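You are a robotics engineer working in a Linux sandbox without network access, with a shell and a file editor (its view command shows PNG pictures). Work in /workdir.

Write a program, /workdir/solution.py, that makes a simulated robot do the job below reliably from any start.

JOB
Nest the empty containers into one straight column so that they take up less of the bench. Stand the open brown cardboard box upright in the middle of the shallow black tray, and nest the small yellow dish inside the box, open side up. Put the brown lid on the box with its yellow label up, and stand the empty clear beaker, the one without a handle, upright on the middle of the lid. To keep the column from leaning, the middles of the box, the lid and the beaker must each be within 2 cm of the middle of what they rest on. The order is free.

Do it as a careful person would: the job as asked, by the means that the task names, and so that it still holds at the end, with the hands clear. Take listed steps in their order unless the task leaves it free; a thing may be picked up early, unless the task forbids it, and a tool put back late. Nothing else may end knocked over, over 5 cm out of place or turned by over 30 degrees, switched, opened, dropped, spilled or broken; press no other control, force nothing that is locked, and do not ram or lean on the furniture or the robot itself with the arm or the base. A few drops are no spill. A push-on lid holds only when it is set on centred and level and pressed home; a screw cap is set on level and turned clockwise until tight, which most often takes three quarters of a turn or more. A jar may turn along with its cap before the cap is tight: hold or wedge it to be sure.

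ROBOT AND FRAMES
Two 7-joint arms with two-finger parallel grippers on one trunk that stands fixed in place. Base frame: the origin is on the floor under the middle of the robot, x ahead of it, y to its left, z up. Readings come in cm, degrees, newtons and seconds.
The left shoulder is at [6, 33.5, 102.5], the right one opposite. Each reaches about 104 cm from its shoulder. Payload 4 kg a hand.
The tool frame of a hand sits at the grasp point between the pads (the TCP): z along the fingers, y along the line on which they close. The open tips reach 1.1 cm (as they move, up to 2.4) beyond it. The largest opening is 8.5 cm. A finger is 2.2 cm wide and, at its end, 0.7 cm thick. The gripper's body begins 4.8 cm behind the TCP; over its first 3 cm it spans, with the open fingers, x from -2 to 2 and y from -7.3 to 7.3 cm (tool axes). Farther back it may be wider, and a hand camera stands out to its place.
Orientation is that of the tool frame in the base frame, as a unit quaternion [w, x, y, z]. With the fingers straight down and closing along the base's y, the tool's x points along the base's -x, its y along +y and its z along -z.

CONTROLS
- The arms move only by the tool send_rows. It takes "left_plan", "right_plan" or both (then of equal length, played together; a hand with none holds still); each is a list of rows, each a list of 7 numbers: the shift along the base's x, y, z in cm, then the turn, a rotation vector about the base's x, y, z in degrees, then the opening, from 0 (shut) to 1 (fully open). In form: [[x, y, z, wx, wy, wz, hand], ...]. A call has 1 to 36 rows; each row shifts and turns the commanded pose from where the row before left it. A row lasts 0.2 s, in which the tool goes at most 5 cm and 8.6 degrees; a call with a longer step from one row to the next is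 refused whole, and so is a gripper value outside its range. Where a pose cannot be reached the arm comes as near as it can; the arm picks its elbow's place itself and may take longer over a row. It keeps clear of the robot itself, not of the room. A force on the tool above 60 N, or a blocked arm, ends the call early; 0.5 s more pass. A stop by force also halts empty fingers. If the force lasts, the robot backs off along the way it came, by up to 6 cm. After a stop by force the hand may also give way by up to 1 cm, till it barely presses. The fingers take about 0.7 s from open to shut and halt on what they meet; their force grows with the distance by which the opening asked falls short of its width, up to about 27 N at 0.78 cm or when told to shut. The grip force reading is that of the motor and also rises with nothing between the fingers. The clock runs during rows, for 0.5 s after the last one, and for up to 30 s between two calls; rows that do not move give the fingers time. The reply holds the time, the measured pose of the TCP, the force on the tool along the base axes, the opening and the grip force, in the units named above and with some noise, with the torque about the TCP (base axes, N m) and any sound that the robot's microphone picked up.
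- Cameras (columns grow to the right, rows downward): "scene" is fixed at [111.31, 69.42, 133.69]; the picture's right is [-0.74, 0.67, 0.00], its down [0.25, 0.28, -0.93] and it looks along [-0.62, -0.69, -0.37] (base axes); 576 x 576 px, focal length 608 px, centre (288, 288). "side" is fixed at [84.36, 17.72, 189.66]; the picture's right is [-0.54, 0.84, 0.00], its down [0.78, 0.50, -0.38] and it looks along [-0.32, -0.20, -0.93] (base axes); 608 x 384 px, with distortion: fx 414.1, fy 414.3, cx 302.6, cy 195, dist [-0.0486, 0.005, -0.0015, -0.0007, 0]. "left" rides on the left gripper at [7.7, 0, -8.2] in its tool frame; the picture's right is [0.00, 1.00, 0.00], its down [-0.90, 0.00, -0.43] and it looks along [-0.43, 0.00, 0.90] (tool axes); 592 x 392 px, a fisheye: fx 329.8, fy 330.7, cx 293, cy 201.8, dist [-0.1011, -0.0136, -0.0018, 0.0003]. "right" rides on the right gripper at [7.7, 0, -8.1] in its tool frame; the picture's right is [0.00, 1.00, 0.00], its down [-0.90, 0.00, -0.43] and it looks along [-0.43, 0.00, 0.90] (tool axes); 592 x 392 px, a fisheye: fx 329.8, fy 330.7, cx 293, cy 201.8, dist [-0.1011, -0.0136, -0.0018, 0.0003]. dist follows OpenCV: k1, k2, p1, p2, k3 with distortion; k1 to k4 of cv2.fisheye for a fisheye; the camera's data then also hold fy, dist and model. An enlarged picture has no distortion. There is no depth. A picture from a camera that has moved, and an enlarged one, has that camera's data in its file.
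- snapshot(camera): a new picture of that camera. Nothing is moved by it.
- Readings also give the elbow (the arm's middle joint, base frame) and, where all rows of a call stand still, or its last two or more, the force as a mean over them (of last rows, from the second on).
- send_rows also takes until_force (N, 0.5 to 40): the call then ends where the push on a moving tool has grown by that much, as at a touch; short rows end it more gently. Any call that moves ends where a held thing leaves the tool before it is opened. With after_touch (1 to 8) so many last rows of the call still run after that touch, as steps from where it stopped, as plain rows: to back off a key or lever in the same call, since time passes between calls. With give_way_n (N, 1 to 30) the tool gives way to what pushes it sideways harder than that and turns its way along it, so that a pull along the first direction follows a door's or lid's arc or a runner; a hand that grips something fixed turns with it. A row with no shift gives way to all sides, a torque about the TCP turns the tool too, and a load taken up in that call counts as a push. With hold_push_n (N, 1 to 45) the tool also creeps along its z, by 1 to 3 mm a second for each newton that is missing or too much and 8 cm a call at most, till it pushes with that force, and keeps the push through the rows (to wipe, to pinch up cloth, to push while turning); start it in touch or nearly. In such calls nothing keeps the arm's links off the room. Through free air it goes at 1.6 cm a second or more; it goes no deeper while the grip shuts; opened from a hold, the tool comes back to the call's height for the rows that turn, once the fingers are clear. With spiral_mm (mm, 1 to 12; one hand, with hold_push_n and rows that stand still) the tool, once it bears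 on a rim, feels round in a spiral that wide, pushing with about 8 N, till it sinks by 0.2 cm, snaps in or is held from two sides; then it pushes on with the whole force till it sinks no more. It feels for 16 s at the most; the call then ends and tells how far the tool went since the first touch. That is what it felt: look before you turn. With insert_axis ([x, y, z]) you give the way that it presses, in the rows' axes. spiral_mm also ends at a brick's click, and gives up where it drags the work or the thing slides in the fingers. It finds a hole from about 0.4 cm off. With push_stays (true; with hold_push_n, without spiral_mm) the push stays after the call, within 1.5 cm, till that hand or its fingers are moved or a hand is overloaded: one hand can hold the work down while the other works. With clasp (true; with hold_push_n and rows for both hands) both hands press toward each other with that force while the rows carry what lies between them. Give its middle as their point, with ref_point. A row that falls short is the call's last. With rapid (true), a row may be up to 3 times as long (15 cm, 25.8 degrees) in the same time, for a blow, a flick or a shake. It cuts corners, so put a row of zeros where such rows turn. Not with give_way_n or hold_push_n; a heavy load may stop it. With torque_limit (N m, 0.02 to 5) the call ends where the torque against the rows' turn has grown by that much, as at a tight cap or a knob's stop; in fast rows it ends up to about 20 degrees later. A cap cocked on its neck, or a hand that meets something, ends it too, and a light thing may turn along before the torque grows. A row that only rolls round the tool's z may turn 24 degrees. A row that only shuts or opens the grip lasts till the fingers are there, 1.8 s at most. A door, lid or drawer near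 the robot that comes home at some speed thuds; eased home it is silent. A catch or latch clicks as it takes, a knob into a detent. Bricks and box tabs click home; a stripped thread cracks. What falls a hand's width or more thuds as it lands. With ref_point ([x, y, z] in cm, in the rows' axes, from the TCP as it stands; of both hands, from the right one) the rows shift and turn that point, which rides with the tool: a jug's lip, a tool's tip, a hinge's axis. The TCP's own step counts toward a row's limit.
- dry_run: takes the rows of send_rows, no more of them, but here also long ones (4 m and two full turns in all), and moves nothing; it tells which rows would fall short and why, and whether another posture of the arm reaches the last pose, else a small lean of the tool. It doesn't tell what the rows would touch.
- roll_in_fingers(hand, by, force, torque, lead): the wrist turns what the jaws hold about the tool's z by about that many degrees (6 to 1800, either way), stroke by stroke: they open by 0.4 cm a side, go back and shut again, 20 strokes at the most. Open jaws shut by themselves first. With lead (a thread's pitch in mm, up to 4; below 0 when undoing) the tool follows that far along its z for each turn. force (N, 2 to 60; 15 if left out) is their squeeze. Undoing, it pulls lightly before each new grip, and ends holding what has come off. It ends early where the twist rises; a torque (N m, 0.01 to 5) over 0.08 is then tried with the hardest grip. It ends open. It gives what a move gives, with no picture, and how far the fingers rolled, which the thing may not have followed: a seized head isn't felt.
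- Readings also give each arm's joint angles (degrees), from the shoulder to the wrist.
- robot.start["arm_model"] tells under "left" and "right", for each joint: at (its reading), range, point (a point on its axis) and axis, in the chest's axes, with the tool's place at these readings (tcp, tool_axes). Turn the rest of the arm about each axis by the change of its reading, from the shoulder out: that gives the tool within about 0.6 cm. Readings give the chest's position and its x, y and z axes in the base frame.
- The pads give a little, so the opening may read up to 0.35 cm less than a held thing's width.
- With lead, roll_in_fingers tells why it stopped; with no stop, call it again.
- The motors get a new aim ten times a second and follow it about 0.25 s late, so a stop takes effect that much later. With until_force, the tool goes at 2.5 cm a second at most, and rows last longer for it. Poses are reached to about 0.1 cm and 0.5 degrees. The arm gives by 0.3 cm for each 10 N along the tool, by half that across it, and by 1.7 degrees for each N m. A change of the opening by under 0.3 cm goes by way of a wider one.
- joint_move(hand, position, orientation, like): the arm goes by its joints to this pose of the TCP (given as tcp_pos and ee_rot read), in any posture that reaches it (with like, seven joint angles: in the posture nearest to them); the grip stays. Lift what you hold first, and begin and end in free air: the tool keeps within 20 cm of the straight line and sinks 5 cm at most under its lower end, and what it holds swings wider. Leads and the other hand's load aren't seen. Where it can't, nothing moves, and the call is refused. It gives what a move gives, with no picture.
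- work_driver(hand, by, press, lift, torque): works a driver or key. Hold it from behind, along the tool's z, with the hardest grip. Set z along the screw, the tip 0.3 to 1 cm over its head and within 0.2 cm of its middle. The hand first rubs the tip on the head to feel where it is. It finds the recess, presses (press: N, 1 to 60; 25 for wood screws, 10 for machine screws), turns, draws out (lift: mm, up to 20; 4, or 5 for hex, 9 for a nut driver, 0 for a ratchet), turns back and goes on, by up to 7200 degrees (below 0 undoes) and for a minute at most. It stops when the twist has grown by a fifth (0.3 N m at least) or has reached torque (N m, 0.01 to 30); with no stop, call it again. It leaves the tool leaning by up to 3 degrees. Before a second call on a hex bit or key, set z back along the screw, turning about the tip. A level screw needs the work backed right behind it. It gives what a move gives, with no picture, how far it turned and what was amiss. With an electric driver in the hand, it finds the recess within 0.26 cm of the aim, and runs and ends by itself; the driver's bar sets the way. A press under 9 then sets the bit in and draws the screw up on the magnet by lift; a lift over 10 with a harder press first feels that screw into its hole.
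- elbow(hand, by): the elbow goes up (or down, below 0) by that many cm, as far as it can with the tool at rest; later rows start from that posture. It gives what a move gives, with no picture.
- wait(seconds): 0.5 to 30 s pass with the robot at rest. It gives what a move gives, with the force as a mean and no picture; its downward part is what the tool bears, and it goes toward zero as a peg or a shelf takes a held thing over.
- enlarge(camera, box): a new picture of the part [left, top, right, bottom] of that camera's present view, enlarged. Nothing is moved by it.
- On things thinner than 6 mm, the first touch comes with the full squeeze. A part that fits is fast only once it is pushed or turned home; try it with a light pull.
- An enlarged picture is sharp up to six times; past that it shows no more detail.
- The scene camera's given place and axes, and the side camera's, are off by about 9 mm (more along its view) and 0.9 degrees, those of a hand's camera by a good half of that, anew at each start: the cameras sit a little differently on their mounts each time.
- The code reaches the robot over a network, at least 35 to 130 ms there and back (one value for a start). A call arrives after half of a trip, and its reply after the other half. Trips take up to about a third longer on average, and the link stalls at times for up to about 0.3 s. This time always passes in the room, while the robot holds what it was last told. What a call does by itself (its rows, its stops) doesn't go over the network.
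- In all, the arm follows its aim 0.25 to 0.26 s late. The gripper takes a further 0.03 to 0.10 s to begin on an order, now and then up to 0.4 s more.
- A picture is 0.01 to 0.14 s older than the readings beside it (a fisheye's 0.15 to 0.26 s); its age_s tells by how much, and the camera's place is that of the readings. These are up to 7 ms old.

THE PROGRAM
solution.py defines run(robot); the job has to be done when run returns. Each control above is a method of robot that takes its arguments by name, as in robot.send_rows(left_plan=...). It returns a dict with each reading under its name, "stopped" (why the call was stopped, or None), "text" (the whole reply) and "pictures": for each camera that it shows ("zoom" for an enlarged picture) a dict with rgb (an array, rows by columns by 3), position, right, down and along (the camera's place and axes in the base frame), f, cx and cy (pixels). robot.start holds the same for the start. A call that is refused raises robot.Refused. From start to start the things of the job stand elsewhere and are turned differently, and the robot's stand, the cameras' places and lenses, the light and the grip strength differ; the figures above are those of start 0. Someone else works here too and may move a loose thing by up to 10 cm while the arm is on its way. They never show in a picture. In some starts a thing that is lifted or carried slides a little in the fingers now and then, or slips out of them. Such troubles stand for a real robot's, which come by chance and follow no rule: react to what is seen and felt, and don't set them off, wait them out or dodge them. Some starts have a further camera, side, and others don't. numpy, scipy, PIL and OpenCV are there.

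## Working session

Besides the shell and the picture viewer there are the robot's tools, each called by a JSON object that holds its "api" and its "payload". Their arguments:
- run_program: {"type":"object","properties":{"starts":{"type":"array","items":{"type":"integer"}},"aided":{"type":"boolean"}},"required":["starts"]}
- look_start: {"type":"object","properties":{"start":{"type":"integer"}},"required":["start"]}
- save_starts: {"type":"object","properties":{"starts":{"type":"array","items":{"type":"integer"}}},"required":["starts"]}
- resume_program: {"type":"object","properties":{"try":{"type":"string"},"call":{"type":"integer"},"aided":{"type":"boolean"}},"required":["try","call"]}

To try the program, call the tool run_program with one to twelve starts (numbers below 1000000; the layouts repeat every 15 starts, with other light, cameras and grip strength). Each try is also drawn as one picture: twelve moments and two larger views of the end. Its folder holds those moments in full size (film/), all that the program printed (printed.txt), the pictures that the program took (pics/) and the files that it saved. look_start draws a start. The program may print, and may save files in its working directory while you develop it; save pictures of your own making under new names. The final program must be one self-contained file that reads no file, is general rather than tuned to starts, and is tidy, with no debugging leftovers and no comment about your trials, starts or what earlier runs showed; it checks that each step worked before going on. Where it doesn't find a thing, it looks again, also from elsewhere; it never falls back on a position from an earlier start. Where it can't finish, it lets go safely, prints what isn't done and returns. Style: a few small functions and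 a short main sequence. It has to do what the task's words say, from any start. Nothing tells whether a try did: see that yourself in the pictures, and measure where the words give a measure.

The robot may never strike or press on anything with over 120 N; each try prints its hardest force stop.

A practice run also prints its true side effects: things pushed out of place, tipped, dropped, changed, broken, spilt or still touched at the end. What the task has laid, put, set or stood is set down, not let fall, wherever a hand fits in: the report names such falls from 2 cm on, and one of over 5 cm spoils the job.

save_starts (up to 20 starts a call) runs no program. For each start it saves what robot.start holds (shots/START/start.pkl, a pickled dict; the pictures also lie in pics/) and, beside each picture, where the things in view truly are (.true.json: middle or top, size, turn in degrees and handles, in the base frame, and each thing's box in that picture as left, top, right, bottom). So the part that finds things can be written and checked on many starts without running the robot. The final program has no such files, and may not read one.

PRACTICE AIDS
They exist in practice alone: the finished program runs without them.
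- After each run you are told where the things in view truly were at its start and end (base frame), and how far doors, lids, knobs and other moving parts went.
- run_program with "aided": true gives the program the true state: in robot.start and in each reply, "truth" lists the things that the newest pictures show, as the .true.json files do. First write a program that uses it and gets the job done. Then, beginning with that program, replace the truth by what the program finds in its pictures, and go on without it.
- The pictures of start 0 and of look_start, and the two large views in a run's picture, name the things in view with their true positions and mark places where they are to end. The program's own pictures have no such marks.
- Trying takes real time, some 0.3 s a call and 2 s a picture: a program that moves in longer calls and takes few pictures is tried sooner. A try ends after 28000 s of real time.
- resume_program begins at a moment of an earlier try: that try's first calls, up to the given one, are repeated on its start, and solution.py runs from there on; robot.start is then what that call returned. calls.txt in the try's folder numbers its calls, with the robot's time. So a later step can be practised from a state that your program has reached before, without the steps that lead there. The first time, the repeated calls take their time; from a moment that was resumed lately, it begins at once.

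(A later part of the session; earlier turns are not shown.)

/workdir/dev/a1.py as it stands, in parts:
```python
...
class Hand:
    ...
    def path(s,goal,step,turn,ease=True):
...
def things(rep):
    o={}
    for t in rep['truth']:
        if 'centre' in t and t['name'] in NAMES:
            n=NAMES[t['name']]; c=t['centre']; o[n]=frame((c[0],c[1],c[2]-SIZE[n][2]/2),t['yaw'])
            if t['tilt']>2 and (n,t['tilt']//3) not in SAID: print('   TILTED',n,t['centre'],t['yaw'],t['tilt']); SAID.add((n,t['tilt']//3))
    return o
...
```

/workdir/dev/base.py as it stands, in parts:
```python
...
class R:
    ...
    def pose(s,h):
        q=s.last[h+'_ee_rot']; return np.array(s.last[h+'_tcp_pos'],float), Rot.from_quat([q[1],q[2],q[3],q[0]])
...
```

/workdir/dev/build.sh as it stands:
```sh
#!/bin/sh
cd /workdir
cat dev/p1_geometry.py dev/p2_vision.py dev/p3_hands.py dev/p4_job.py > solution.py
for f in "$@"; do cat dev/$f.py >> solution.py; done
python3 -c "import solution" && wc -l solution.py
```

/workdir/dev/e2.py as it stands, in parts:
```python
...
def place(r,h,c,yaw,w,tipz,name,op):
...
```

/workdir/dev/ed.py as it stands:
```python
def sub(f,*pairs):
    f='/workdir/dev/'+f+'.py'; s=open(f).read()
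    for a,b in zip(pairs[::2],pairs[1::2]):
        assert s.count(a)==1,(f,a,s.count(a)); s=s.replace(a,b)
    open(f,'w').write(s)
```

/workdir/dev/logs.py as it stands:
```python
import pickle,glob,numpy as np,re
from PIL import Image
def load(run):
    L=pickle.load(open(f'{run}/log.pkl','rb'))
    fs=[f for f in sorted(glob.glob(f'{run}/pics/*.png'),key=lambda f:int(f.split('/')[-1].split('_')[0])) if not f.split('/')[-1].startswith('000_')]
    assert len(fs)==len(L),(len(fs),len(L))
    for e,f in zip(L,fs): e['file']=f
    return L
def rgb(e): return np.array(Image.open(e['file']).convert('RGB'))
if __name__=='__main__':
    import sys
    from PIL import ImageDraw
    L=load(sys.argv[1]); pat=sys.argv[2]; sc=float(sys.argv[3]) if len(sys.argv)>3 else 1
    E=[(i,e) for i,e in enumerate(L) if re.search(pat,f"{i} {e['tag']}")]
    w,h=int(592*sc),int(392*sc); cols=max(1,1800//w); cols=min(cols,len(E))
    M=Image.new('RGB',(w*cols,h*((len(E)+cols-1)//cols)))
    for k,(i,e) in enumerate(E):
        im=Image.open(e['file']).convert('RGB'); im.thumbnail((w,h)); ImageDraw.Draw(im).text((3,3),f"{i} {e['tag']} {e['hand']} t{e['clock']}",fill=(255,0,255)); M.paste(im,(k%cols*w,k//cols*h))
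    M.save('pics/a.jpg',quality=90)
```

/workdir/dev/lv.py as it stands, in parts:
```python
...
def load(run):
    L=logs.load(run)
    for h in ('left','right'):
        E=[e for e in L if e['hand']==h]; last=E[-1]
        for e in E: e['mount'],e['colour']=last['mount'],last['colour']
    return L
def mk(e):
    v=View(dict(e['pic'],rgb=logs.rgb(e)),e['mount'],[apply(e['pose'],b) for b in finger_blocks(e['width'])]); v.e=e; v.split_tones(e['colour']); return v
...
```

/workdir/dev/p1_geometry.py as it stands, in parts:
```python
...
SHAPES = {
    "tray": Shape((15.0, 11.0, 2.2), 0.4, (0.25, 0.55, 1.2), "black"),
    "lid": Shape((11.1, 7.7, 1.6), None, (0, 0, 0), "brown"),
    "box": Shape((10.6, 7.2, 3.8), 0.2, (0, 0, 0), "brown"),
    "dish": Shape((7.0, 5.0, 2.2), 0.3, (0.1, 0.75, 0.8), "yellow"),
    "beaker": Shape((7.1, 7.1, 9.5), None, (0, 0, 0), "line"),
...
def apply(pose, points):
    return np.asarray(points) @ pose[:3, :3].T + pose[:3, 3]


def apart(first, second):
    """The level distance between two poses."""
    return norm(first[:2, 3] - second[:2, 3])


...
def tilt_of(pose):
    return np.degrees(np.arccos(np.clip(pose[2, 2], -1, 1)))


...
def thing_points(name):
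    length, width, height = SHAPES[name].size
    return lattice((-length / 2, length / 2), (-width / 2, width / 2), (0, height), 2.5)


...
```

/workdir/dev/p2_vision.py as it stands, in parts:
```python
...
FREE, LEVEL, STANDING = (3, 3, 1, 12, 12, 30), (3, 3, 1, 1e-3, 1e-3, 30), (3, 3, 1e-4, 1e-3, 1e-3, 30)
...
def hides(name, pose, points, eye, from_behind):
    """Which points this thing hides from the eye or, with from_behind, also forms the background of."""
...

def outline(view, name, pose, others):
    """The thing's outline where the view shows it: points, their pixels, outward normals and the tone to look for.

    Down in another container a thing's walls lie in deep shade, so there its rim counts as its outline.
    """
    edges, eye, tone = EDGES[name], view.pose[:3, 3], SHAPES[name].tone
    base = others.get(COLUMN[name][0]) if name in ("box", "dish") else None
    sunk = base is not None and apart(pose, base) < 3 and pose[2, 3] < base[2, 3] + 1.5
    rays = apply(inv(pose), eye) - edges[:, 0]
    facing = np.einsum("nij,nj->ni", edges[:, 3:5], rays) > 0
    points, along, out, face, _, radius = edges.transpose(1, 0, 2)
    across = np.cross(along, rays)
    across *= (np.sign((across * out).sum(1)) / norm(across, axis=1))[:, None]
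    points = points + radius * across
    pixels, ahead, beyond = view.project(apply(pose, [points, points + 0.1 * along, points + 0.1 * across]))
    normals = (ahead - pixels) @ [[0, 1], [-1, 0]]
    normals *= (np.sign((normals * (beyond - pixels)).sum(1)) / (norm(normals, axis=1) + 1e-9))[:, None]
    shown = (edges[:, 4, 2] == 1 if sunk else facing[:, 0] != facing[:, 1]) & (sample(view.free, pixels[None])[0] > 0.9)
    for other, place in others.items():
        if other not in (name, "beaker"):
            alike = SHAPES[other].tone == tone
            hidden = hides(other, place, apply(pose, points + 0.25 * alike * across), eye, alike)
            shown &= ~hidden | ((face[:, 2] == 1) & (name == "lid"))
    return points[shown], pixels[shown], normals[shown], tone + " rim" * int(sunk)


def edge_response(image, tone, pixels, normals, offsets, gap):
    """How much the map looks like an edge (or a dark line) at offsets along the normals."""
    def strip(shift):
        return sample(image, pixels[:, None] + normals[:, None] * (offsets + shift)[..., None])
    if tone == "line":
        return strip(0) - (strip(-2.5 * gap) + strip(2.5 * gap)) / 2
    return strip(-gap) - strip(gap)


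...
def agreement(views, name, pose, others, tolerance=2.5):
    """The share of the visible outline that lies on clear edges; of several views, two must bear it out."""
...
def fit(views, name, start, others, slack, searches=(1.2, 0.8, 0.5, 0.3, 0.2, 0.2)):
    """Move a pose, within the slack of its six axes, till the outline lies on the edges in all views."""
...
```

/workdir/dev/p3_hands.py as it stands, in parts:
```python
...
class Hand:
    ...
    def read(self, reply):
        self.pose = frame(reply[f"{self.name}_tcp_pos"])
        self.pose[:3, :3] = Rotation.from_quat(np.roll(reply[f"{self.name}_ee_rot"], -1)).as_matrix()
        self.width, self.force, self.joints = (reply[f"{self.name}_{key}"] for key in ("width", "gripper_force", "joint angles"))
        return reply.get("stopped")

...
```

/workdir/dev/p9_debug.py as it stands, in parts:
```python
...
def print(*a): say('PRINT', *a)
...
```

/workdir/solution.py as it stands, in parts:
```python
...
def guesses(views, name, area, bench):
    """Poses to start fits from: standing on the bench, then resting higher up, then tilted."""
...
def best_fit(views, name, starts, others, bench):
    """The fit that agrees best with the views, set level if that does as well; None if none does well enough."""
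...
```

View /workdir/pics/a.jpg

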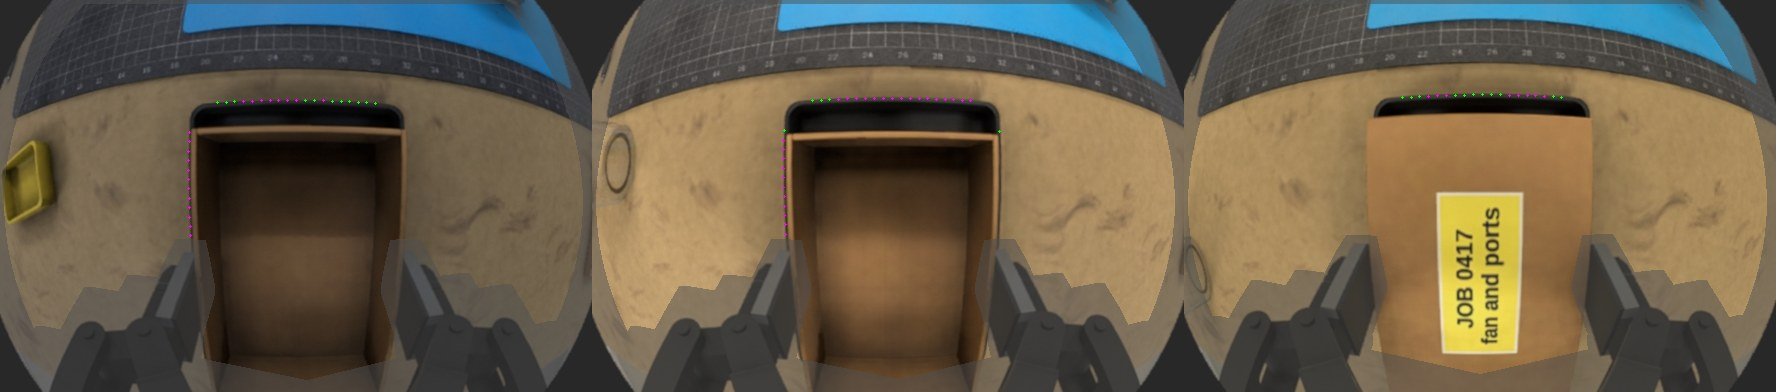

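```bash
cd /workdir && cat > dev/t_put.py <<'E'
exec(open('dev/lv.py').read().split("if __name__")[0])
import glob,collections
R=collections.defaultdict(list)
for run in sorted(glob.glob('runs/029_*')+glob.glob('runs/022_*')):
    L=load(run)
    for i,e in enumerate(L):
        if e['load'] and e['tag'].startswith('put') and apart(e['pose']@e['hold'],e['things']['tray'])<2 and (e['pose']@e['hold'])[2,3]>e['bench']+3:
            v=mk(e); T=dict(e['things']); P=e['pose']@e['hold']
            T[e['load']]=fit([v],e['load'],P,{},(0.5,0.5,0.5,*(0.5+4*abs(e['hold'][1,:3]))))
            n='lid' if e['load']=='beaker' else 'tray'
            Q=fit([v],n,T[n],T,STANDING,(0.7,0.5,0.3,0.2))
            R[e['load']].append((agreement([v],n,Q,T),len(outline(v,n,Q,T)[0]),norm(apply(Q,thing_points(n))-apply(T[n],thing_points(n)),axis=1).max()))
for k,v in R.items():
    v=np.array(v); print(k,len(v),'agr',np.sort(v[:,0])[:6],'n',v[:,1].min(),'shift',np.sort(v[:,2])[-4:])
E
python3 dev/t_put.py; cp dev/p2_vision.py /tmp/p2_old.py; python3 - <<'E'
import sys; sys.path.insert(0,'dev')
from ed import sub
sub('p2_vision','''            alike = SHAPES[other].tone == tone
            hidden = hides(other, place, apply(pose, points + 0.25 * alike * across), eye, alike)
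''','''            alike = SHAPES[other].tone == tone
            hidden = np.any([hides(other, place, apply(pose, points + margin * across), eye, alike)
                             for margin in ((0.25,) if alike else (0, -0.4))], axis=0)
''')
E
python3 dev/t_put.py; cat dev/t_find.py | head -30
```

```text
box 22 agr [0.42 0.46 0.49 0.5  0.59 0.61] n 19.0 shift [0.29 0.31 0.31 0.48]
dish 20 agr [0.63 0.72 0.74 0.74 0.74 0.75] n 47.0 shift [0.2  0.21 0.21 0.36]
lid 24 agr [0.57 0.58 0.58 0.68 0.68 0.7 ] n 19.0 shift [0.37 0.4  0.43 0.6 ]
beaker 20 agr [0.66 0.67 0.69 0.69 0.7  0.71] n 100.0 shift [0.14 0.15 0.15 0.19]
box 22 agr [0.68 0.79 0.79 0.8  0.84 0.84] n 19.0 shift [0.33 0.42 0.43 0.49]
dish 20 agr [0.8  0.8  0.85 0.93 0.93 0.94] n 42.0 shift [0.21 0.21 0.23 0.36]
lid 24 agr [0.58 0.58 0.68 0.68 0.79 0.79] n 11.0 shift [0.37 0.4  0.43 0.44]
beaker 20 agr [0.66 0.67 0.69 0.69 0.7  0.71] n 100.0 shift [0.14 0.15 0.15 0.19]
exec(open('dev/lv.py').read().split("if __name__")[0])
for f in ('p3_hands','p4_job'): exec(open(f'dev/{f}.py').read())
def bench_at(e):
    b=Bench.__new__(Bench); b.things=dict(e['things']); b.unsure=set(); b.height=e['bench']; return b
if __name__=='__main__':
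  L=load(sys.argv[1]); i=int(sys.argv[2]); V=[mk(L[i-1]),mk(L[i])]; b=bench_at(L[i]); T={**truth(L[i-1]),**truth(L[i])}
  for n in sys.argv[3:]:
    x,y=b.things[n][:2,3]; print('glimpse',[agreement([v],n,b.things[n],b.things) for v in V]); r=b.find(V,n,(x-22,x+22,y-22,y+22))
    print(n,r,err(b.things[n],T[n]) if n in T else b.things[n][:3,3],agreement(V,n,b.things[n],b.things))
  sheet([draw(v,b.things,None,1.4) for v in V],2)
```

```bash
cd /workdir && python3 - <<'E'
import sys; sys.path.insert(0,'dev')
from ed import sub
sub('p4_job','''            elif other not in self.fresh and len(outline(views[-1], other, pose, self.things)[0]) > 20:
''','''            elif other not in self.fresh:
''','''        """Check in one picture that a thing still stands where it did; returns its refined pose."""
        before = self.things[name]
''','''        """Check in a picture that shows enough of a thing that it still stands where it did; returns its refined pose."""
        before = self.things[name]
        if len(outline(view, name, before, self.things)[0]) < 18:
            return before
''')
E
cat > dev/t_reg.py <<'E'
exec(open('dev/lv.py').read().split("if __name__")[0])
import glob,collections
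src=open('/tmp/p2_old.py').read(); new=outline
ns=dict(globals()); exec(src[src.index('def outline'):src.index('def edge_response')],ns); old=ns['outline']
R=collections.defaultdict(list)
for run in sorted(glob.glob('runs/029_*')[:7]+glob.glob('runs/027_*')+glob.glob('runs/028_*')):
    L=load(run)
    for i in range(15,len(L)-1):
        if L[i]['tag'].startswith('locate') and L[i-1]['tag']==L[i]['tag'] and (L[i+1]['tag']!=L[i]['tag']):
            V=[mk(L[i-1]),mk(L[i])]; T=L[i+1]['things']; name=L[i]['tag'].split()[1]
            for n in T:
                if n!=name and (apart(T[n],T[name])>6 or name in('lid','beaker') and n in('box','dish')): continue
                out=[]
                for f in (old,new):
                    outline=f; P=fit(V,n,T[n],T,FREE); out.append((P,agreement(V,n,P,T)))
                R[n].append((out[0][1],out[1][1],norm((out[0][0]-out[1][0])[:3,3]),abs(tilt_of(out[0][0])-tilt_of(out[1][0]))))
for k,v in R.items():
    v=np.array(v); print(k,len(v),'old',np.sort(v[:,0])[:4],'new',np.sort(v[:,1])[:4],'shift',np.sort(v[:,2])[-3:],'tilt',np.sort(v[:,3])[-3:])
E
python3 dev/t_reg.py
```

```text
box 55 old [0.91 0.93 0.93 0.94] new [0.91 0.93 0.93 0.94] shift [0. 0. 0.] tilt [0. 0. 0.]
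tray 54 old [0.77 0.8  0.82 0.84] new [0.84 0.86 0.88 0.88] shift [0.01 0.01 0.01] tilt [0.08 0.13 0.13]
dish 38 old [0.85 0.95 0.95 0.96] new [0.85 0.95 0.95 0.96] shift [0. 0. 0.] tilt [0. 0. 0.]
lid 33 old [0.88 0.94 0.95 0.95] new [0.88 0.94 0.95 0.95] shift [0. 0. 0.] tilt [0. 0. 0.]
beaker 18 old [0.87 0.88 0.88 0.92] new [0.87 0.88 0.88 0.92] shift [0. 0. 0.] tilt [0. 0. 0.]
```

```bash
cd /workdir && dev/build.sh && (python3 -m pyflakes solution.py 2>&1 | head); awk 'length>124 {print FILENAME": "FNR": "length}' solution.py; grep -n "open(\|pickle\|truth\|start [0-9]\|trial\|debug" solution.py; python3 - <<'E'
import ast,re
src=open('/workdir/solution.py').read(); t=ast.parse(src)
names=[n.name for n in ast.walk(t) if isinstance(n,(ast.FunctionDef,ast.ClassDef))]
print('unused',[n for n in names if len(re.findall(r'\b'+n+r'\b',src))<2])
print('longest',sorted(((n.end_lineno-n.lineno+1,n.name) for n in ast.walk(t) if isinstance(n,ast.FunctionDef)),reverse=True)[:6])
E
sed -n '/^def pull_clear/,$p' solution.py
```

```text
1053 solution.py
python3.13: No module named pyflakes
solution.py: 286: 125
solution.py: 528: 129
solution.py: 761: 128
solution.py: 767: 127
unused ['run']
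longest [(27, 'calibration'), (25, 'put'), (25, 'outline'), (25, 'fit'), (22, 'close_look'), (20, 'move')]
def pull_clear(bench, name):
    """Slide a thing that lies too close beside the tray to be gripped toward the robot, with the shut fingertips."""
    (length, _, height), pose, tray = SHAPES[name].size, bench.things[name], bench.things["tray"]
    hand = max(bench.hands, key=lambda hand: hand.side * pose[1, 3])
    middle = frame(apply(pose, (0, 0, height / 2)), (yaw_of(pose) + 90) % 180 - 90)
    start, end = (middle @ hand_frame(length / 2 + x, 0, -0.4, 0, 20) @ frame((0, 0, -tip_reach(0))) for x in (2.5, -7))
    beside = 5 < apart(middle, tray) < min(13, apart(middle @ frame((-4, 0, 0)), tray))
    if not beside or min(merit(bench, hand, name, tool, 0) for tool in (start, end)) == -np.inf:
        raise Stuck(f"there is no way to grip the {name}")
    hand.opening = 0
    bench.travel(hand, shifted(start, z=height + 3))
    bench.unsure.add(name)
    hand.move(start, end, step=0.4, touch=4)
    release(bench, hand)


def let_go(bench):
    """After trouble: set down what is still held, on a bare place if possible, and draw the hand clear."""
    hand = bench.busy
    if hand is None:
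        return
    if hand.load:
        bench.unsure |= {name for name, pose in bench.things.items() if apart(pose, hand.pose) < 12}
        bench.fallen = None if hand.grips(hand.load) else hand.load
    with suppress(Trouble):
        if hand.load:
            check_hold(bench, hand)
            goal = best_goal(bench, hand, hand.load, goals_aside(bench, hand.load), hand.hold)[1]
            if goal is not None:
                return put(bench, hand, goal)
    with suppress(Trouble):
        if hand.load and hand.grips(hand.load):
            hand.move(shifted(hand.aim, z=bench.height - 1 - (hand.pose @ hand.hold)[2, 3]), step=0.3, touch=2.5)
    with suppress(Trouble):
        release(bench, hand)


def advance(bench):
    """Take one step: look at what is in doubt, reseat what fell into place, or see to the lowest missing thing."""
    for name in (*reversed(COLUMN), "tray"):
        if name in bench.unsure and not bench.cover(name):
            return bench.locate(name)
    fallen, bench.fallen = bench.fallen, None
    if fallen and bench.placed(fallen) and transfer(bench, fallen, goals_in_column(bench, fallen)):
        return
    wanted = next(name for name in COLUMN if not bench.placed(name))
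    later = [other for other in list(COLUMN)[list(COLUMN).index(wanted) + 1:]
             if apart(bench.things[other], bench.things[wanted]) < 14]
    choices = [(wanted, goals_in_column), (wanted, goals_aside), *((other, goals_aside) for other in later)]
    for name, goals in [(bench.cover(wanted), goals_aside)] if bench.cover(wanted) else choices:
        if name not in bench.fresh:
            return bench.locate(name)
        if transfer(bench, name, goals(bench, name)):
            return
    pull_clear(bench, wanted)


def build_column(bench):
    for _ in range(70):
        if all(map(bench.placed, COLUMN)):
            return
        try:
            advance(bench)
        except Trouble as trouble:
            print(f"Trying again: {trouble}")
            let_go(bench)


def run(robot):
    bench = Bench(robot)
    try:
        bench.survey()
        build_column(bench)
    except (Trouble, Stuck, robot.Refused) as trouble:
        print(f"Giving up: {trouble}")
        with suppress(robot.Refused):
            let_go(bench)
    with suppress(Trouble, robot.Refused):
        bench.park()
    missing = [f"the {name} is not known to be in its place" for name in COLUMN if not bench.placed(name)]
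    print("Not done: " + "; ".join(missing) if missing else "The column stands.")
```

```bash
cd /workdir && python3 - <<'E'
import sys; sys.path.insert(0,'dev')
from ed import sub
sub('p2_vision','''        pairs = [(a, b, apply(inv(views[a].pose), grid[at]), apply(inv(views[b].pose), grid[at] + (step * dx, step * dy, 0)))
''','''        pairs = [(a, b, apply(inv(views[a].pose), grid[at]),
                  apply(inv(views[b].pose), grid[at] + (step * dx, step * dy, 0)))
''')
sub('p3_hands','''        self.width, self.force, self.joints = (reply[f"{self.name}_{key}"] for key in ("width", "gripper_force", "joint angles"))
''','''        self.width, self.force = reply[f"{self.name}_width"], reply[f"{self.name}_gripper_force"]
        self.joints = reply[f"{self.name}_joint angles"]
''')
sub('p4_job','''        roomy = cv2.erode((bare > 0.45).astype(np.uint8), cv2.getStructuringElement(cv2.MORPH_ELLIPSE, (15, 15)), borderValue=0)
''','''        room = cv2.getStructuringElement(cv2.MORPH_ELLIPSE, (15, 15))
        roomy = cv2.erode((bare > 0.45).astype(np.uint8), room, borderValue=0)
''','''        pose = best_fit(views, name, itertools.chain(known, guesses(views, name, area, self.height)), self.things, self.height)
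''','''        starts = itertools.chain(known, guesses(views, name, area, self.height))
        pose = best_fit(views, name, starts, self.things, self.height)
''','''    """Slide a thing that lies too close beside the tray to be gripped toward the robot, with the shut fingertips."""''',
'''    """With the shut fingertips, pull a thing toward the robot that lies too close beside the tray to be gripped."""''',
'''def build_column(bench):
''','''def build_column(bench):
    """Take steps till every thing has been seen in its place."""
''')
E
dev/build.sh && cp solution.py dev/good_030.py
```

```text
1058 solution.py
```

{"api": "run_program", "payload": {"starts": [150000,210001,270002,330003,390004,450005,510006,570009,630010,690012,750013,810014]}}

```text
start 150000: the program ran to its end; ended at 267 s after 170 calls; force stops 0; side effects: none; picture: runs/030_start150000/film.png
truly, at the start (base frame, cm): repair job box middle [54.8, -22.4, 87.9], turned 0.0 degrees; antistatic tray top [67.0, 0.0, 86.3], turned 0.0 degrees; scrap dish middle [53.1, 25.0, 87.1], turned 57.0 degrees; repair job box top [54.8, -22.4, 86.2], turned 0.0 degrees; job box lid middle [67.0, -35.0, 86.8], turned 0.0 degrees; lab beaker middle [61.8, 42.1, 90.7], turned -17.0 degrees; antistatic tray middle [67.0, 0.0, 87.1], turned 0.0 degrees
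truly, at the end (base frame, cm): repair job box middle [67.0, -0.2, 88.3], turned 0.0 degrees; antistatic tray top [67.0, 0.0, 86.3], turned 0.0 degrees; scrap dish middle [67.8, -0.2, 87.7], turned 0.0 degrees; repair job box top [67.0, -0.2, 86.6], turned 0.0 degrees; job box lid middle [67.0, -0.1, 89.6], turned 0.0 degrees; lab beaker middle [67.0, 0.0, 95.2], turned -19.0 degrees; fine screwdriver middle [77.1, -47.6, 86.5], turned 92.0 degrees; fine screwdriver middle [78.8, -48.0, 86.5], turned 90.0 degrees; antistatic brush middle [79.0, 52.0, 86.8], turned 0.0 degrees; fine screwdriver middle [80.5, -48.4, 86.5], turned 88.0 degrees; supply lead plug middle [83.8, 30.0, 86.3], turned -90.0 degrees; cleaning cloth middle [61.9, 66.8, 86.1]; solder reel middle [84.2, -50.5, 87.3], turned -90.0 degrees; green test board middle [88.5, -43.5, 86.5], turned -86.0 degrees; blue audio board middle [83.5, 58.2, 86.5], turned -98.0 degrees; supply lead middle [91.7, 39.9, 86.3]
truly, parts that move: fan push switch slides from 0 (shut) to 3 (open) mm: -0 at the start, -0 to -0 on the way, -0 at the end; reset lever turns from 0 (shut) to 22 (open) degrees: -0 at the start, -0 to -0 on the way, -0 at the end; disc hub turns from 0 (shut) to 360 (open) degrees: -0 at the start, -0 to -0 on the way, -0 at the end; fan rotor turns from 0 (shut) to 360 (open) degrees: 0 at the start, 0 to 0 on the way, 0 at the end
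The column stands.

start 210001: the program ran to its end; ended at 287 s after 166 calls; force stops 0; side effects: none; picture: runs/030_start210001/film.png
truly, at the start (base frame, cm): repair job box middle [53.5, -12.6, 87.9], turned 0.0 degrees; antistatic tray top [62.0, 0.0, 86.3], turned 0.0 degrees; scrap dish middle [60.9, 32.5, 87.1], turned 3.0 degrees; repair job box top [53.5, -12.6, 86.2], turned 0.0 degrees; job box lid middle [62.0, -35.0, 86.8], turned 0.0 degrees; lab beaker middle [62.8, 42.2, 90.7], turned 24.0 degrees; job label middle [62.0, -35.0, 87.6], turned 0.0 degrees; antistatic tray middle [62.0, 0.0, 87.1], turned 0.0 degrees
truly, at the end (base frame, cm): repair job box middle [61.8, 0.0, 88.3], turned -1.0 degrees; antistatic tray top [62.0, 0.0, 86.3], turned 0.0 degrees; scrap dish middle [62.7, -0.1, 87.7], turned 179.0 degrees; repair job box top [61.8, 0.0, 86.6], turned -1.0 degrees; job box lid middle [61.8, -0.1, 89.6], turned -1.0 degrees; lab beaker middle [61.8, 0.0, 95.2], turned 14.0 degrees; fine screwdriver middle [72.1, -47.6, 86.5], turned 92.0 degrees; fine screwdriver middle [73.8, -48.0, 86.5], turned 90.0 degrees; antistatic brush middle [74.0, 52.0, 86.8], turned 0.0 degrees; fine screwdriver middle [75.5, -48.4, 86.5], turned 88.0 degrees; supply lead plug middle [78.8, 30.0, 86.3], turned -90.0 degrees; solder reel middle [79.2, -50.5, 87.3], turned -90.0 degrees; green test board middle [83.5, -43.5, 86.5], turned -86.0 degrees; blue audio board middle [78.5, 58.2, 86.5], turned -98.0 degrees; supply lead middle [86.6, 39.9, 86.3]; cleaning cloth middle [56.8, 66.8, 86.1]
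truly, parts that move: disc hub turns from 0 (shut) to 360 (open) degrees: -0 at the start, -0 to -0 on the way, -0 at the end; fan push switch slides from 0 (shut) to 3 (open) mm: -0 at the start, -0 to -0 on the way, -0 at the end; reset lever turns from 0 (shut) to 22 (open) degrees: -0 at the start, -0 to -0 on the way, -0 at the end; fan rotor turns from 0 (shut) to 360 (open) degrees: 0 at the start, 0 to 0 on the way, 0 at the end
The column stands.

start 270002: the program ran to its end; ended at 270 s after 165 calls; force stops 0; side effects: none; picture: runs/030_start270002/film.png
truly, at the start (base frame, cm): repair job box middle [74.6, -20.3, 87.9], turned 0.0 degrees; antistatic tray top [72.0, 0.0, 86.3], turned 0.0 degrees; scrap dish middle [58.3, 27.7, 87.1], turned -89.0 degrees; repair job box top [74.6, -20.3, 86.2], turned 0.0 degrees; job box lid middle [72.0, -35.0, 86.8], turned 0.0 degrees; lab beaker middle [61.7, 39.9, 90.7], turned 16.0 degrees; job label middle [72.0, -35.0, 87.6], turned 0.0 degrees; antistatic tray middle [72.0, 0.0, 87.1], turned 0.0 degrees
truly, at the end (base frame, cm): repair job box middle [71.9, 0.1, 88.3], turned 0.0 degrees; antistatic tray top [72.0, 0.0, 86.3], turned 0.0 degrees; scrap dish middle [72.8, 0.0, 87.7], turned 180.0 degrees; repair job box top [71.9, 0.1, 86.6], turned 0.0 degrees; job box lid middle [71.9, 0.1, 89.6], turned 0.0 degrees; lab beaker middle [72.3, -0.3, 95.2], turned -5.0 degrees; fine screwdriver middle [82.1, -47.6, 86.5], turned 92.0 degrees; fine screwdriver middle [83.8, -48.0, 86.5], turned 90.0 degrees; antistatic brush middle [84.0, 52.0, 86.8], turned 0.0 degrees; fine screwdriver middle [85.5, -48.4, 86.5], turned 88.0 degrees; cleaning cloth middle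 [66.9, 66.8, 86.1]; supply lead plug middle [88.8, 30.0, 86.3], turned -90.0 degrees; solder reel middle [89.2, -50.5, 87.3], turned -90.0 degrees; green test board middle [93.5, -43.5, 86.5], turned -86.0 degrees; blue audio board middle [88.5, 58.2, 86.5], turned -98.0 degrees; job label middle [71.9, 0.1, 90.4], turned 0.0 degrees
truly, parts that move: reset lever turns from 0 (shut) to 22 (open) degrees: -0 at the start, -0 to -0 on the way, -0 at the end; disc hub turns from 0 (shut) to 360 (open) degrees: -0 at the start, -0 to -0 on the way, -0 at the end; lens sled slides from 0 (shut) to 11 (open) mm: 0 at the start, 0 to 0 on the way, 0 at the end; fan push switch slides from 0 (shut) to 3 (open) mm: -0 at the start, -0 to -0 on the way, -0 at the end; fan rotor turns from 0 (shut) to 360 (open) degrees: 0 at the start, 0 to 0 on the way, 0 at the end
The column stands.

start 330003: the program ran to its end; ended at 282 s after 168 calls; force stops 0; side effects: none; picture: runs/030_start330003/film.png
truly, at the start (base frame, cm): repair job box middle [67.4, -19.8, 87.9], turned 0.0 degrees; antistatic tray top [67.0, -5.0, 86.3], turned 0.0 degrees; scrap dish middle [64.6, 16.6, 87.1], turned -4.0 degrees; repair job box top [67.4, -19.8, 86.2], turned 0.0 degrees; job box lid middle [67.0, -40.0, 86.8], turned 0.0 degrees; lab beaker middle [64.9, 40.6, 90.7], turned -11.0 degrees; job label middle [67.0, -40.0, 87.6], turned 0.0 degrees; antistatic tray middle [67.0, -5.0, 87.1], turned 0.0 degrees
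truly, at the end (base frame, cm): repair job box middle [67.0, -5.0, 88.3], turned 0.0 degrees; antistatic tray top [67.0, -5.0, 86.3], turned 0.0 degrees; scrap dish middle [67.9, -5.1, 87.7], turned 0.0 degrees; repair job box top [67.0, -5.0, 86.6], turned 0.0 degrees; job box lid middle [66.9, -5.0, 89.6], turned 0.0 degrees; lab beaker middle [66.8, -5.0, 95.2], turned -13.0 degrees; antistatic brush middle [79.0, 47.0, 86.8], turned 0.0 degrees; cleaning cloth middle [61.9, 61.8, 86.1]; fine screwdriver middle [77.1, -52.6, 86.5], turned 92.0 degrees; fine screwdriver middle [78.8, -53.0, 86.5], turned 90.0 degrees; fine screwdriver middle [80.5, -53.4, 86.5], turned 88.0 degrees; supply lead plug middle [83.8, 25.0, 86.3], turned -90.0 degrees; blue audio board middle [83.5, 53.2, 86.5], turned -98.0 degrees; job label middle [66.9, -5.0, 90.4], turned 0.0 degrees; solder reel middle [84.2, -55.5, 87.3], turned -90.0 degrees; green test board middle [88.5, -48.5, 86.5], turned -86.0 degrees
truly, parts that move: disc hub turns from 0 (shut) to 360 (open) degrees: -0 at the start, -0 to -0 on the way, -0 at the end; fan push switch slides from 0 (shut) to 3 (open) mm: -0 at the start, -0 to -0 on the way, -0 at the end; reset lever turns from 0 (shut) to 22 (open) degrees: -0 at the start, -0 to -0 on the way, -0 at the end; lens sled slides from 0 (shut) to 11 (open) mm: 0 at the start, 0 to 0 on the way, 0 at the end; fan rotor turns from 0 (shut) to 360 (open) degrees: 0 at the start, 0 to 0 on the way, 0 at the end; ultrasonic bath power switch turns from -12 (shut) to 12 (open) degrees: -12 at the start, -12 to -12 on the way, -12 at the end
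The column stands.

start 390004: the program ran to its end; ended at 275 s after 165 calls; force stops 0; side effects: none; picture: runs/030_start390004/film.png
truly, at the start (base frame, cm): repair job box middle [70.9, -17.8, 87.9], turned 0.0 degrees; antistatic tray top [67.0, -5.0, 86.3], turned 0.0 degrees; scrap dish middle [70.6, 24.6, 87.1], turned 92.0 degrees; repair job box top [70.9, -17.8, 86.2], turned 0.0 degrees; job box lid middle [67.0, -40.0, 86.8], turned 0.0 degrees; lab beaker middle [58.6, 32.6, 90.7], turned -89.0 degrees; antistatic tray middle [67.0, -5.0, 87.1], turned 0.0 degrees; job label middle [67.0, -40.0, 87.6], turned 0.0 degrees
truly, at the end (base frame, cm): repair job box middle [67.0, -5.0, 88.3], turned 0.0 degrees; antistatic tray top [67.0, -5.0, 86.3], turned 0.0 degrees; scrap dish middle [67.9, -5.0, 87.7], turned 0.0 degrees; repair job box top [67.0, -5.0, 86.6], turned 0.0 degrees; job box lid middle [67.0, -5.0, 89.6], turned 0.0 degrees; lab beaker middle [67.1, -5.0, 95.2], turned -158.0 degrees; antistatic brush middle [79.0, 47.0, 86.8], turned 0.0 degrees; cleaning cloth middle [61.8, 61.8, 86.1]; fine screwdriver middle [77.1, -52.6, 86.5], turned 92.0 degrees; fine screwdriver middle [78.8, -53.0, 86.5], turned 90.0 degrees; fine screwdriver middle [80.5, -53.4, 86.5], turned 88.0 degrees; supply lead plug middle [83.8, 25.0, 86.3], turned -90.0 degrees; blue audio board middle [83.5, 53.2, 86.5], turned -98.0 degrees; job label middle [67.0, -5.0, 90.4], turned 0.0 degrees; solder reel middle [84.2, -55.5, 87.3], turned -90.0 degrees; green test board middle [88.5, -48.5, 86.5], turned -86.0 degrees
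truly, parts that move: disc hub turns from 0 (shut) to 360 (open) degrees: -0 at the start, -0 to -0 on the way, -0 at the end; fan push switch slides from 0 (shut) to 3 (open) mm: -0 at the start, -0 to -0 on the way, -0 at the end; reset lever turns from 0 (shut) to 22 (open) degrees: -0 at the start, -0 to -0 on the way, -0 at the end; lens sled slides from 0 (shut) to 11 (open) mm: 0 at the start, 0 to 0 on the way, 0 at the end; fan rotor turns from 0 (shut) to 360 (open) degrees: 0 at the start, 0 to 0 on the way, 0 at the end
The column stands.

start 450005: the program ran to its end; ended at 280 s after 169 calls; force stops 0; side effects: none; picture: runs/030_start450005/film.png
truly, at the start (base frame, cm): repair job box middle [67.1, -15.3, 87.9], turned 0.0 degrees; antistatic tray top [67.0, 0.0, 86.3], turned 0.0 degrees; scrap dish middle [69.0, 33.1, 87.1], turned 121.0 degrees; repair job box top [67.1, -15.3, 86.2], turned 0.0 degrees; job box lid middle [67.0, -35.0, 86.8], turned 0.0 degrees; lab beaker middle [72.5, 22.9, 90.7], turned 101.0 degrees; job label middle [67.0, -35.0, 87.6], turned 0.0 degrees; antistatic tray middle [67.0, 0.0, 87.1], turned 0.0 degrees
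truly, at the end (base frame, cm): repair job box middle [66.7, 0.1, 88.3], turned 0.0 degrees; antistatic tray top [67.0, 0.0, 86.3], turned 0.0 degrees; scrap dish middle [65.8, 0.1, 87.7], turned 0.0 degrees; repair job box top [66.7, 0.1, 86.6], turned 0.0 degrees; job box lid middle [66.7, 0.1, 89.6], turned 0.0 degrees; lab beaker middle [66.6, -0.1, 95.2], turned 140.0 degrees; fine screwdriver middle [77.1, -47.6, 86.5], turned 92.0 degrees; fine screwdriver middle [78.8, -48.0, 86.5], turned 90.0 degrees; antistatic brush middle [79.0, 52.0, 86.8], turned 0.0 degrees; fine screwdriver middle [80.5, -48.4, 86.5], turned 88.0 degrees; supply lead plug middle [83.8, 30.0, 86.3], turned -90.0 degrees; cleaning cloth middle [61.9, 66.8, 86.1]; solder reel middle [84.2, -50.5, 87.3], turned -90.0 degrees; green test board middle [88.5, -43.5, 86.5], turned -86.0 degrees; blue audio board middle [83.5, 58.2, 86.5], turned -98.0 degrees; supply lead middle [91.7, 39.9, 86.3]
truly, parts that move: disc hub turns from 0 (shut) to 360 (open) degrees: -0 at the start, -0 to -0 on the way, -0 at the end; fan push switch slides from 0 (shut) to 3 (open) mm: -0 at the start, -0 to -0 on the way, -0 at the end; reset lever turns from 0 (shut) to 22 (open) degrees: -0 at the start, -0 to -0 on the way, -0 at the end; fan rotor turns from 0 (shut) to 360 (open) degrees: 0 at the start, 0 to 0 on the way, 0 at the end
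The column stands.

start 510006: the program ran to its end; ended at 280 s after 164 calls; force stops 0; side effects: none; picture: runs/030_start510006/film.png
truly, at the start (base frame, cm): repair job box middle [67.1, -19.2, 87.9], turned 0.0 degrees; antistatic tray top [72.0, -5.0, 86.3], turned 0.0 degrees; scrap dish middle [68.7, 22.6, 87.1], turned -95.0 degrees; repair job box top [67.1, -19.2, 86.2], turned 0.0 degrees; job box lid middle [72.0, -40.0, 86.8], turned 0.0 degrees; lab beaker middle [79.7, 38.6, 90.7], turned -114.0 degrees; antistatic tray middle [72.0, -5.0, 87.1], turned 0.0 degrees
truly, at the end (base frame, cm): repair job box middle [71.8, -5.0, 88.3], turned 0.0 degrees; antistatic tray top [72.0, -5.0, 86.3], turned 0.0 degrees; scrap dish middle [72.7, -4.9, 87.7], turned 180.0 degrees; repair job box top [71.8, -5.0, 86.6], turned 0.0 degrees; job box lid middle [71.8, -5.0, 89.6], turned 0.0 degrees; lab beaker middle [72.0, -5.0, 95.2], turned -155.0 degrees; cleaning cloth middle [66.9, 61.8, 86.1]; antistatic brush middle [84.0, 47.0, 86.8], turned 0.0 degrees; fine screwdriver middle [82.1, -52.6, 86.5], turned 92.0 degrees; fine screwdriver middle [83.8, -53.0, 86.5], turned 90.0 degrees; fine screwdriver middle [85.5, -53.4, 86.5], turned 88.0 degrees; job label middle [71.8, -5.0, 90.4], turned 0.0 degrees; supply lead plug middle [88.8, 25.0, 86.3], turned -90.0 degrees; blue audio board middle [88.5, 53.2, 86.5], turned -98.0 degrees; antistatic tray middle [72.0, -5.0, 87.1], turned 0.0 degrees; solder reel middle [89.2, -55.5, 87.3], turned -90.0 degrees
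truly, parts that move: disc hub turns from 0 (shut) to 360 (open) degrees: -0 at the start, -0 to -0 on the way, -0 at the end; fan push switch slides from 0 (shut) to 3 (open) mm: -0 at the start, -0 to -0 on the way, -0 at the end; reset lever turns from 0 (shut) to 22 (open) degrees: -0 at the start, -0 to -0 on the way, -0 at the end; fan rotor turns from 0 (shut) to 360 (open) degrees: 0 at the start, 0 to 0 on the way, 0 at the end; ultrasonic bath power switch turns from -12 (shut) to 12 (open) degrees: -12 at the start, -12 to -12 on the way, -12 at the end; bath start button slides from 0 (shut) to 2 (open) mm: -0 at the start, -0 to -0 on the way, -0 at the end; voltage dial turns from 0 (shut) to 240 (open) degrees: 0 at the start, 0 to 0 on the way, 0 at the end; output button slides from 0 (shut) to 2 (open) mm: -0 at the start, -0 to -0 on the way, -0 at the end
The column stands.

start 570009: the program ran to its end; ended at 341 s after 203 calls; force stops 0; side effects: none; picture: runs/030_start570009/film.png
truly, at the start (base frame, cm): repair job box middle [69.3, -30.8, 87.9], turned 0.0 degrees; antistatic tray top [67.0, -5.0, 86.3], turned 0.0 degrees; scrap dish middle [56.2, 14.3, 87.1], turned 128.0 degrees; repair job box top [69.3, -30.8, 86.2], turned 0.0 degrees; job box lid middle [67.0, -40.0, 86.8], turned 0.0 degrees; lab beaker middle [71.7, 15.3, 90.7], turned 41.0 degrees; antistatic tray middle [67.0, -5.0, 87.1], turned 0.0 degrees
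truly, at the end (base frame, cm): repair job box middle [67.6, -3.7, 88.3], turned 0.0 degrees; antistatic tray top [67.0, -4.2, 86.3], turned 0.0 degrees; scrap dish middle [68.5, -3.7, 87.7], turned 0.0 degrees; repair job box top [67.6, -3.7, 86.6], turned 0.0 degrees; job box lid middle [67.5, -3.8, 89.6], turned 0.0 degrees; lab beaker middle [67.5, -4.0, 95.2], turned 40.0 degrees; antistatic brush middle [79.0, 47.0, 86.8], turned 0.0 degrees; cleaning cloth middle [61.8, 61.8, 86.1]; fine screwdriver middle [77.1, -52.6, 86.5], turned 92.0 degrees; fine screwdriver middle [78.8, -53.0, 86.5], turned 90.0 degrees; fine screwdriver middle [80.5, -53.4, 86.5], turned 88.0 degrees; supply lead plug middle [83.8, 25.0, 86.3], turned -90.0 degrees; blue audio board middle [83.5, 53.2, 86.5], turned -98.0 degrees; solder reel middle [84.2, -55.5, 87.3], turned -90.0 degrees; green test board middle [88.5, -48.5, 86.5], turned -86.0 degrees; job label middle [67.5, -3.8, 90.4], turned 0.0 degrees
truly, parts that move: disc hub turns from 0 (shut) to 360 (open) degrees: -0 at the start, -0 to -0 on the way, -0 at the end; fan push switch slides from 0 (shut) to 3 (open) mm: -0 at the start, -0 to -0 on the way, -0 at the end; reset lever turns from 0 (shut) to 22 (open) degrees: -0 at the start, -0 to -0 on the way, -0 at the end; fan rotor turns from 0 (shut) to 360 (open) degrees: 0 at the start, 0 to 0 on the way, 0 at the end
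Trying again: the lid did not come to rest at the right height
The column stands.

start 630010: the program ran to its end; ended at 293 s after 186 calls; force stops 0; side effects: none; picture: runs/030_start630010/film.png
truly, at the start (base frame, cm): repair job box middle [61.2, -12.2, 87.9], turned 0.0 degrees; antistatic tray top [62.0, 0.0, 86.3], turned 0.0 degrees; scrap dish middle [65.8, 21.2, 87.1], turned -75.0 degrees; repair job box top [61.2, -12.2, 86.2], turned 0.0 degrees; job box lid middle [62.0, -35.0, 86.8], turned 0.0 degrees; lab beaker middle [68.7, 44.9, 90.7], turned 163.0 degrees; job label middle [62.0, -35.0, 87.6], turned 0.0 degrees; antistatic tray middle [62.0, 0.0, 87.1], turned 0.0 degrees
truly, at the end (base frame, cm): repair job box middle [62.0, 0.1, 88.3], turned -1.0 degrees; antistatic tray top [62.0, 0.0, 86.3], turned 0.0 degrees; scrap dish middle [61.2, 0.1, 87.7], turned 179.0 degrees; repair job box top [62.0, 0.1, 86.6], turned -1.0 degrees; job box lid middle [62.0, 0.1, 89.6], turned -1.0 degrees; lab beaker middle [62.3, 0.2, 95.2], turned 161.0 degrees; fine screwdriver middle [72.1, -47.6, 86.5], turned 92.0 degrees; fine screwdriver middle [73.8, -48.0, 86.5], turned 90.0 degrees; antistatic brush middle [74.0, 52.0, 86.8], turned 0.0 degrees; fine screwdriver middle [75.5, -48.4, 86.5], turned 88.0 degrees; supply lead plug middle [78.8, 30.0, 86.3], turned -90.0 degrees; solder reel middle [79.2, -50.5, 87.3], turned -90.0 degrees; green test board middle [83.5, -43.5, 86.5], turned -86.0 degrees; supply lead middle [86.7, 39.9, 86.3]; blue audio board middle [78.5, 58.2, 86.5], turned -98.0 degrees; cleaning cloth middle [56.9, 66.8, 86.1]
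truly, parts that move: fan push switch slides from 0 (shut) to 3 (open) mm: -0 at the start, -0 to -0 on the way, -0 at the end; reset lever turns from 0 (shut) to 22 (open) degrees: -0 at the start, -0 to -0 on the way, -0 at the end; disc hub turns from 0 (shut) to 360 (open) degrees: -0 at the start, -0 to -0 on the way, -0 at the end; fan rotor turns from 0 (shut) to 360 (open) degrees: 0 at the start, 0 to 0 on the way, 0 at the end; ultrasonic bath power switch turns from -12 (shut) to 12 (open) degrees: -12 at the start, -12 to -12 on the way, -12 at the end
Trying again: the dish is not where it was
The column stands.

start 690012: the program ran to its end; ended at 268 s after 164 calls; force stops 0; side effects: none; picture: runs/030_start690012/film.png
truly, at the start (base frame, cm): repair job box middle [54.0, -17.9, 87.9], turned 0.0 degrees; antistatic tray top [62.0, 5.0, 86.3], turned 0.0 degrees; scrap dish middle [49.2, 14.6, 87.1], turned -95.0 degrees; repair job box top [54.0, -17.9, 86.2], turned 0.0 degrees; job box lid middle [62.0, -30.0, 86.8], turned 0.0 degrees; lab beaker middle [57.5, 33.3, 90.7], turned -73.0 degrees; antistatic tray middle [62.0, 5.0, 87.1], turned 0.0 degrees; job label middle [62.0, -30.0, 87.6], turned 0.0 degrees
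truly, at the end (base frame, cm): repair job box middle [62.2, 6.0, 88.3], turned 0.0 degrees; antistatic tray top [62.0, 4.9, 86.3], turned 0.0 degrees; scrap dish middle [61.4, 6.0, 87.7], turned 180.0 degrees; repair job box top [62.2, 6.0, 86.6], turned 0.0 degrees; job box lid middle [62.2, 6.0, 89.6], turned 0.0 degrees; lab beaker middle [62.4, 6.1, 95.2], turned -45.0 degrees; fine screwdriver middle [72.1, -42.6, 86.5], turned 92.0 degrees; fine screwdriver middle [73.8, -43.0, 86.5], turned 90.0 degrees; fine screwdriver middle [75.5, -43.4, 86.5], turned 88.0 degrees; supply lead plug middle [78.8, 35.0, 86.3], turned -90.0 degrees; solder reel middle [79.2, -45.5, 87.3], turned -90.0 degrees; antistatic brush middle [74.0, 57.0, 86.8], turned 0.0 degrees; green test board middle [83.5, -38.5, 86.5], turned -86.0 degrees; job label middle [62.2, 6.0, 90.4], turned 0.0 degrees; supply lead middle [86.7, 44.9, 86.3]; memory card middle [90.7, -39.5, 87.9], turned -90.0 degrees
truly, parts that move: fan push switch slides from 0 (shut) to 3 (open) mm: -0 at the start, -0 to -0 on the way, -0 at the end; reset lever turns from 0 (shut) to 22 (open) degrees: -0 at the start, -0 to -0 on the way, -0 at the end; disc hub turns from 0 (shut) to 360 (open) degrees: -0 at the start, -0 to -0 on the way, -0 at the end; lens sled slides from 0 (shut) to 11 (open) mm: 0 at the start, 0 to 0 on the way, 0 at the end; fan rotor turns from 0 (shut) to 360 (open) degrees: 0 at the start, 0 to 0 on the way, 0 at the end
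The column stands.

start 750013: the program ran to its end; ended at 285 s after 176 calls; force stops 0; side effects: none; picture: runs/030_start750013/film.png
truly, at the start (base frame, cm): repair job box middle [53.2, -16.2, 87.9], turned 0.0 degrees; antistatic tray top [62.0, 0.0, 86.3], turned 0.0 degrees; scrap dish middle [65.3, 28.4, 87.1], turned -39.0 degrees; repair job box top [53.2, -16.2, 86.2], turned 0.0 degrees; job box lid middle [62.0, -35.0, 86.8], turned 0.0 degrees; lab beaker middle [54.4, 23.6, 90.7], turned -99.0 degrees; job label middle [62.0, -35.0, 87.6], turned 0.0 degrees; antistatic tray middle [62.0, 0.0, 87.1], turned 0.0 degrees; fine screwdriver middle [72.1, -47.6, 86.5], turned 92.0 degrees; fine screwdriver middle [73.8, -48.0, 86.5], turned 90.0 degrees; fine screwdriver middle [75.5, -48.4, 86.5], turned 88.0 degrees; card loader board middle [84.0, -16.3, 88.2], turned -88.0 degrees
truly, at the end (base frame, cm): repair job box middle [62.1, 0.1, 88.3], turned -1.0 degrees; antistatic tray top [62.1, 0.0, 86.3], turned 0.0 degrees; scrap dish middle [61.3, 0.0, 87.7], turned 180.0 degrees; repair job box top [62.1, 0.1, 86.6], turned -1.0 degrees; job box lid middle [62.1, 0.1, 89.6], turned -1.0 degrees; lab beaker middle [62.3, 0.2, 95.2], turned -142.0 degrees; fine screwdriver middle [72.1, -47.6, 86.5], turned 92.0 degrees; fine screwdriver middle [73.8, -48.0, 86.5], turned 90.0 degrees; antistatic brush middle [74.0, 52.0, 86.8], turned 0.0 degrees; fine screwdriver middle [75.5, -48.4, 86.5], turned 88.0 degrees; supply lead plug middle [78.8, 30.0, 86.3], turned -90.0 degrees; solder reel middle [79.2, -50.5, 87.3], turned -90.0 degrees; green test board middle [83.5, -43.5, 86.5], turned -86.0 degrees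; supply lead middle [86.7, 39.9, 86.3]; blue audio board middle [78.5, 58.2, 86.5], turned -98.0 degrees; cleaning cloth middle [56.9, 66.8, 86.1]
truly, parts that move: reset lever turns from 0 (shut) to 22 (open) degrees: -0 at the start, -0 to -0 on the way, -0 at the end; fan push switch slides from 0 (shut) to 3 (open) mm: -0 at the start, -0 to -0 on the way, -0 at the end; disc hub turns from 0 (shut) to 360 (open) degrees: -0 at the start, -0 to -0 on the way, -0 at the end; fan rotor turns from 0 (shut) to 360 (open) degrees: 0 at the start, 0 to 0 on the way, 0 at the end
The column stands.

start 810014: the program ran to its end; ended at 279 s after 164 calls; force stops 0; side effects: none; picture: runs/030_start810014/film.png
truly, at the start (base frame, cm): repair job box middle [49.6, -30.1, 87.9], turned 0.0 degrees; antistatic tray top [62.0, 0.0, 86.3], turned 0.0 degrees; scrap dish middle [67.5, 11.2, 87.1], turned 142.0 degrees; repair job box top [49.6, -30.1, 86.2], turned 0.0 degrees; job box lid middle [62.0, -35.0, 86.8], turned 0.0 degrees; lab beaker middle [56.7, 43.1, 90.7], turned 9.0 degrees; antistatic tray middle [62.0, 0.0, 87.1], turned 0.0 degrees; job label middle [62.0, -35.0, 87.6], turned 0.0 degrees; fine screwdriver middle [72.1, -47.6, 86.5], turned 92.0 degrees; fine screwdriver middle [73.8, -48.0, 86.5], turned 90.0 degrees; four-port controller board middle [82.6, -2.4, 88.2], turned -90.0 degrees
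truly, at the end (base frame, cm): repair job box middle [61.8, 0.1, 88.3], turned 0.0 degrees; antistatic tray top [62.0, 0.0, 86.3], turned 0.0 degrees; scrap dish middle [61.1, 0.0, 87.7], turned 0.0 degrees; repair job box top [61.8, 0.1, 86.6], turned 0.0 degrees; job box lid middle [61.8, 0.0, 89.6], turned 0.0 degrees; lab beaker middle [61.8, 0.0, 95.2], turned 16.0 degrees; fine screwdriver middle [72.1, -47.6, 86.5], turned 92.0 degrees; fine screwdriver middle [73.8, -48.0, 86.5], turned 90.0 degrees; antistatic brush middle [74.0, 52.0, 86.8], turned 0.0 degrees; fine screwdriver middle [75.5, -48.4, 86.5], turned 88.0 degrees; supply lead plug middle [78.8, 30.0, 86.3], turned -90.0 degrees; solder reel middle [79.2, -50.5, 87.3], turned -90.0 degrees; green test board middle [83.5, -43.5, 86.5], turned -86.0 degrees; supply lead middle [86.6, 39.9, 86.3]; blue audio board middle [78.5, 58.2, 86.5], turned -98.0 degrees; cleaning cloth middle [56.8, 66.8, 86.1]
truly, parts that move: disc hub turns from 0 (shut) to 360 (open) degrees: -0 at the start, -0 to -0 on the way, -0 at the end; reset lever turns from 0 (shut) to 22 (open) degrees: -0 at the start, -0 to -0 on the way, -0 at the end; fan push switch slides from 0 (shut) to 3 (open) mm: -0 at the start, -0 to -0 on the way, -0 at the end; fan rotor turns from 0 (shut) to 360 (open) degrees: 0 at the start, 0 to 0 on the way, 0 at the end
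The column stands.
```

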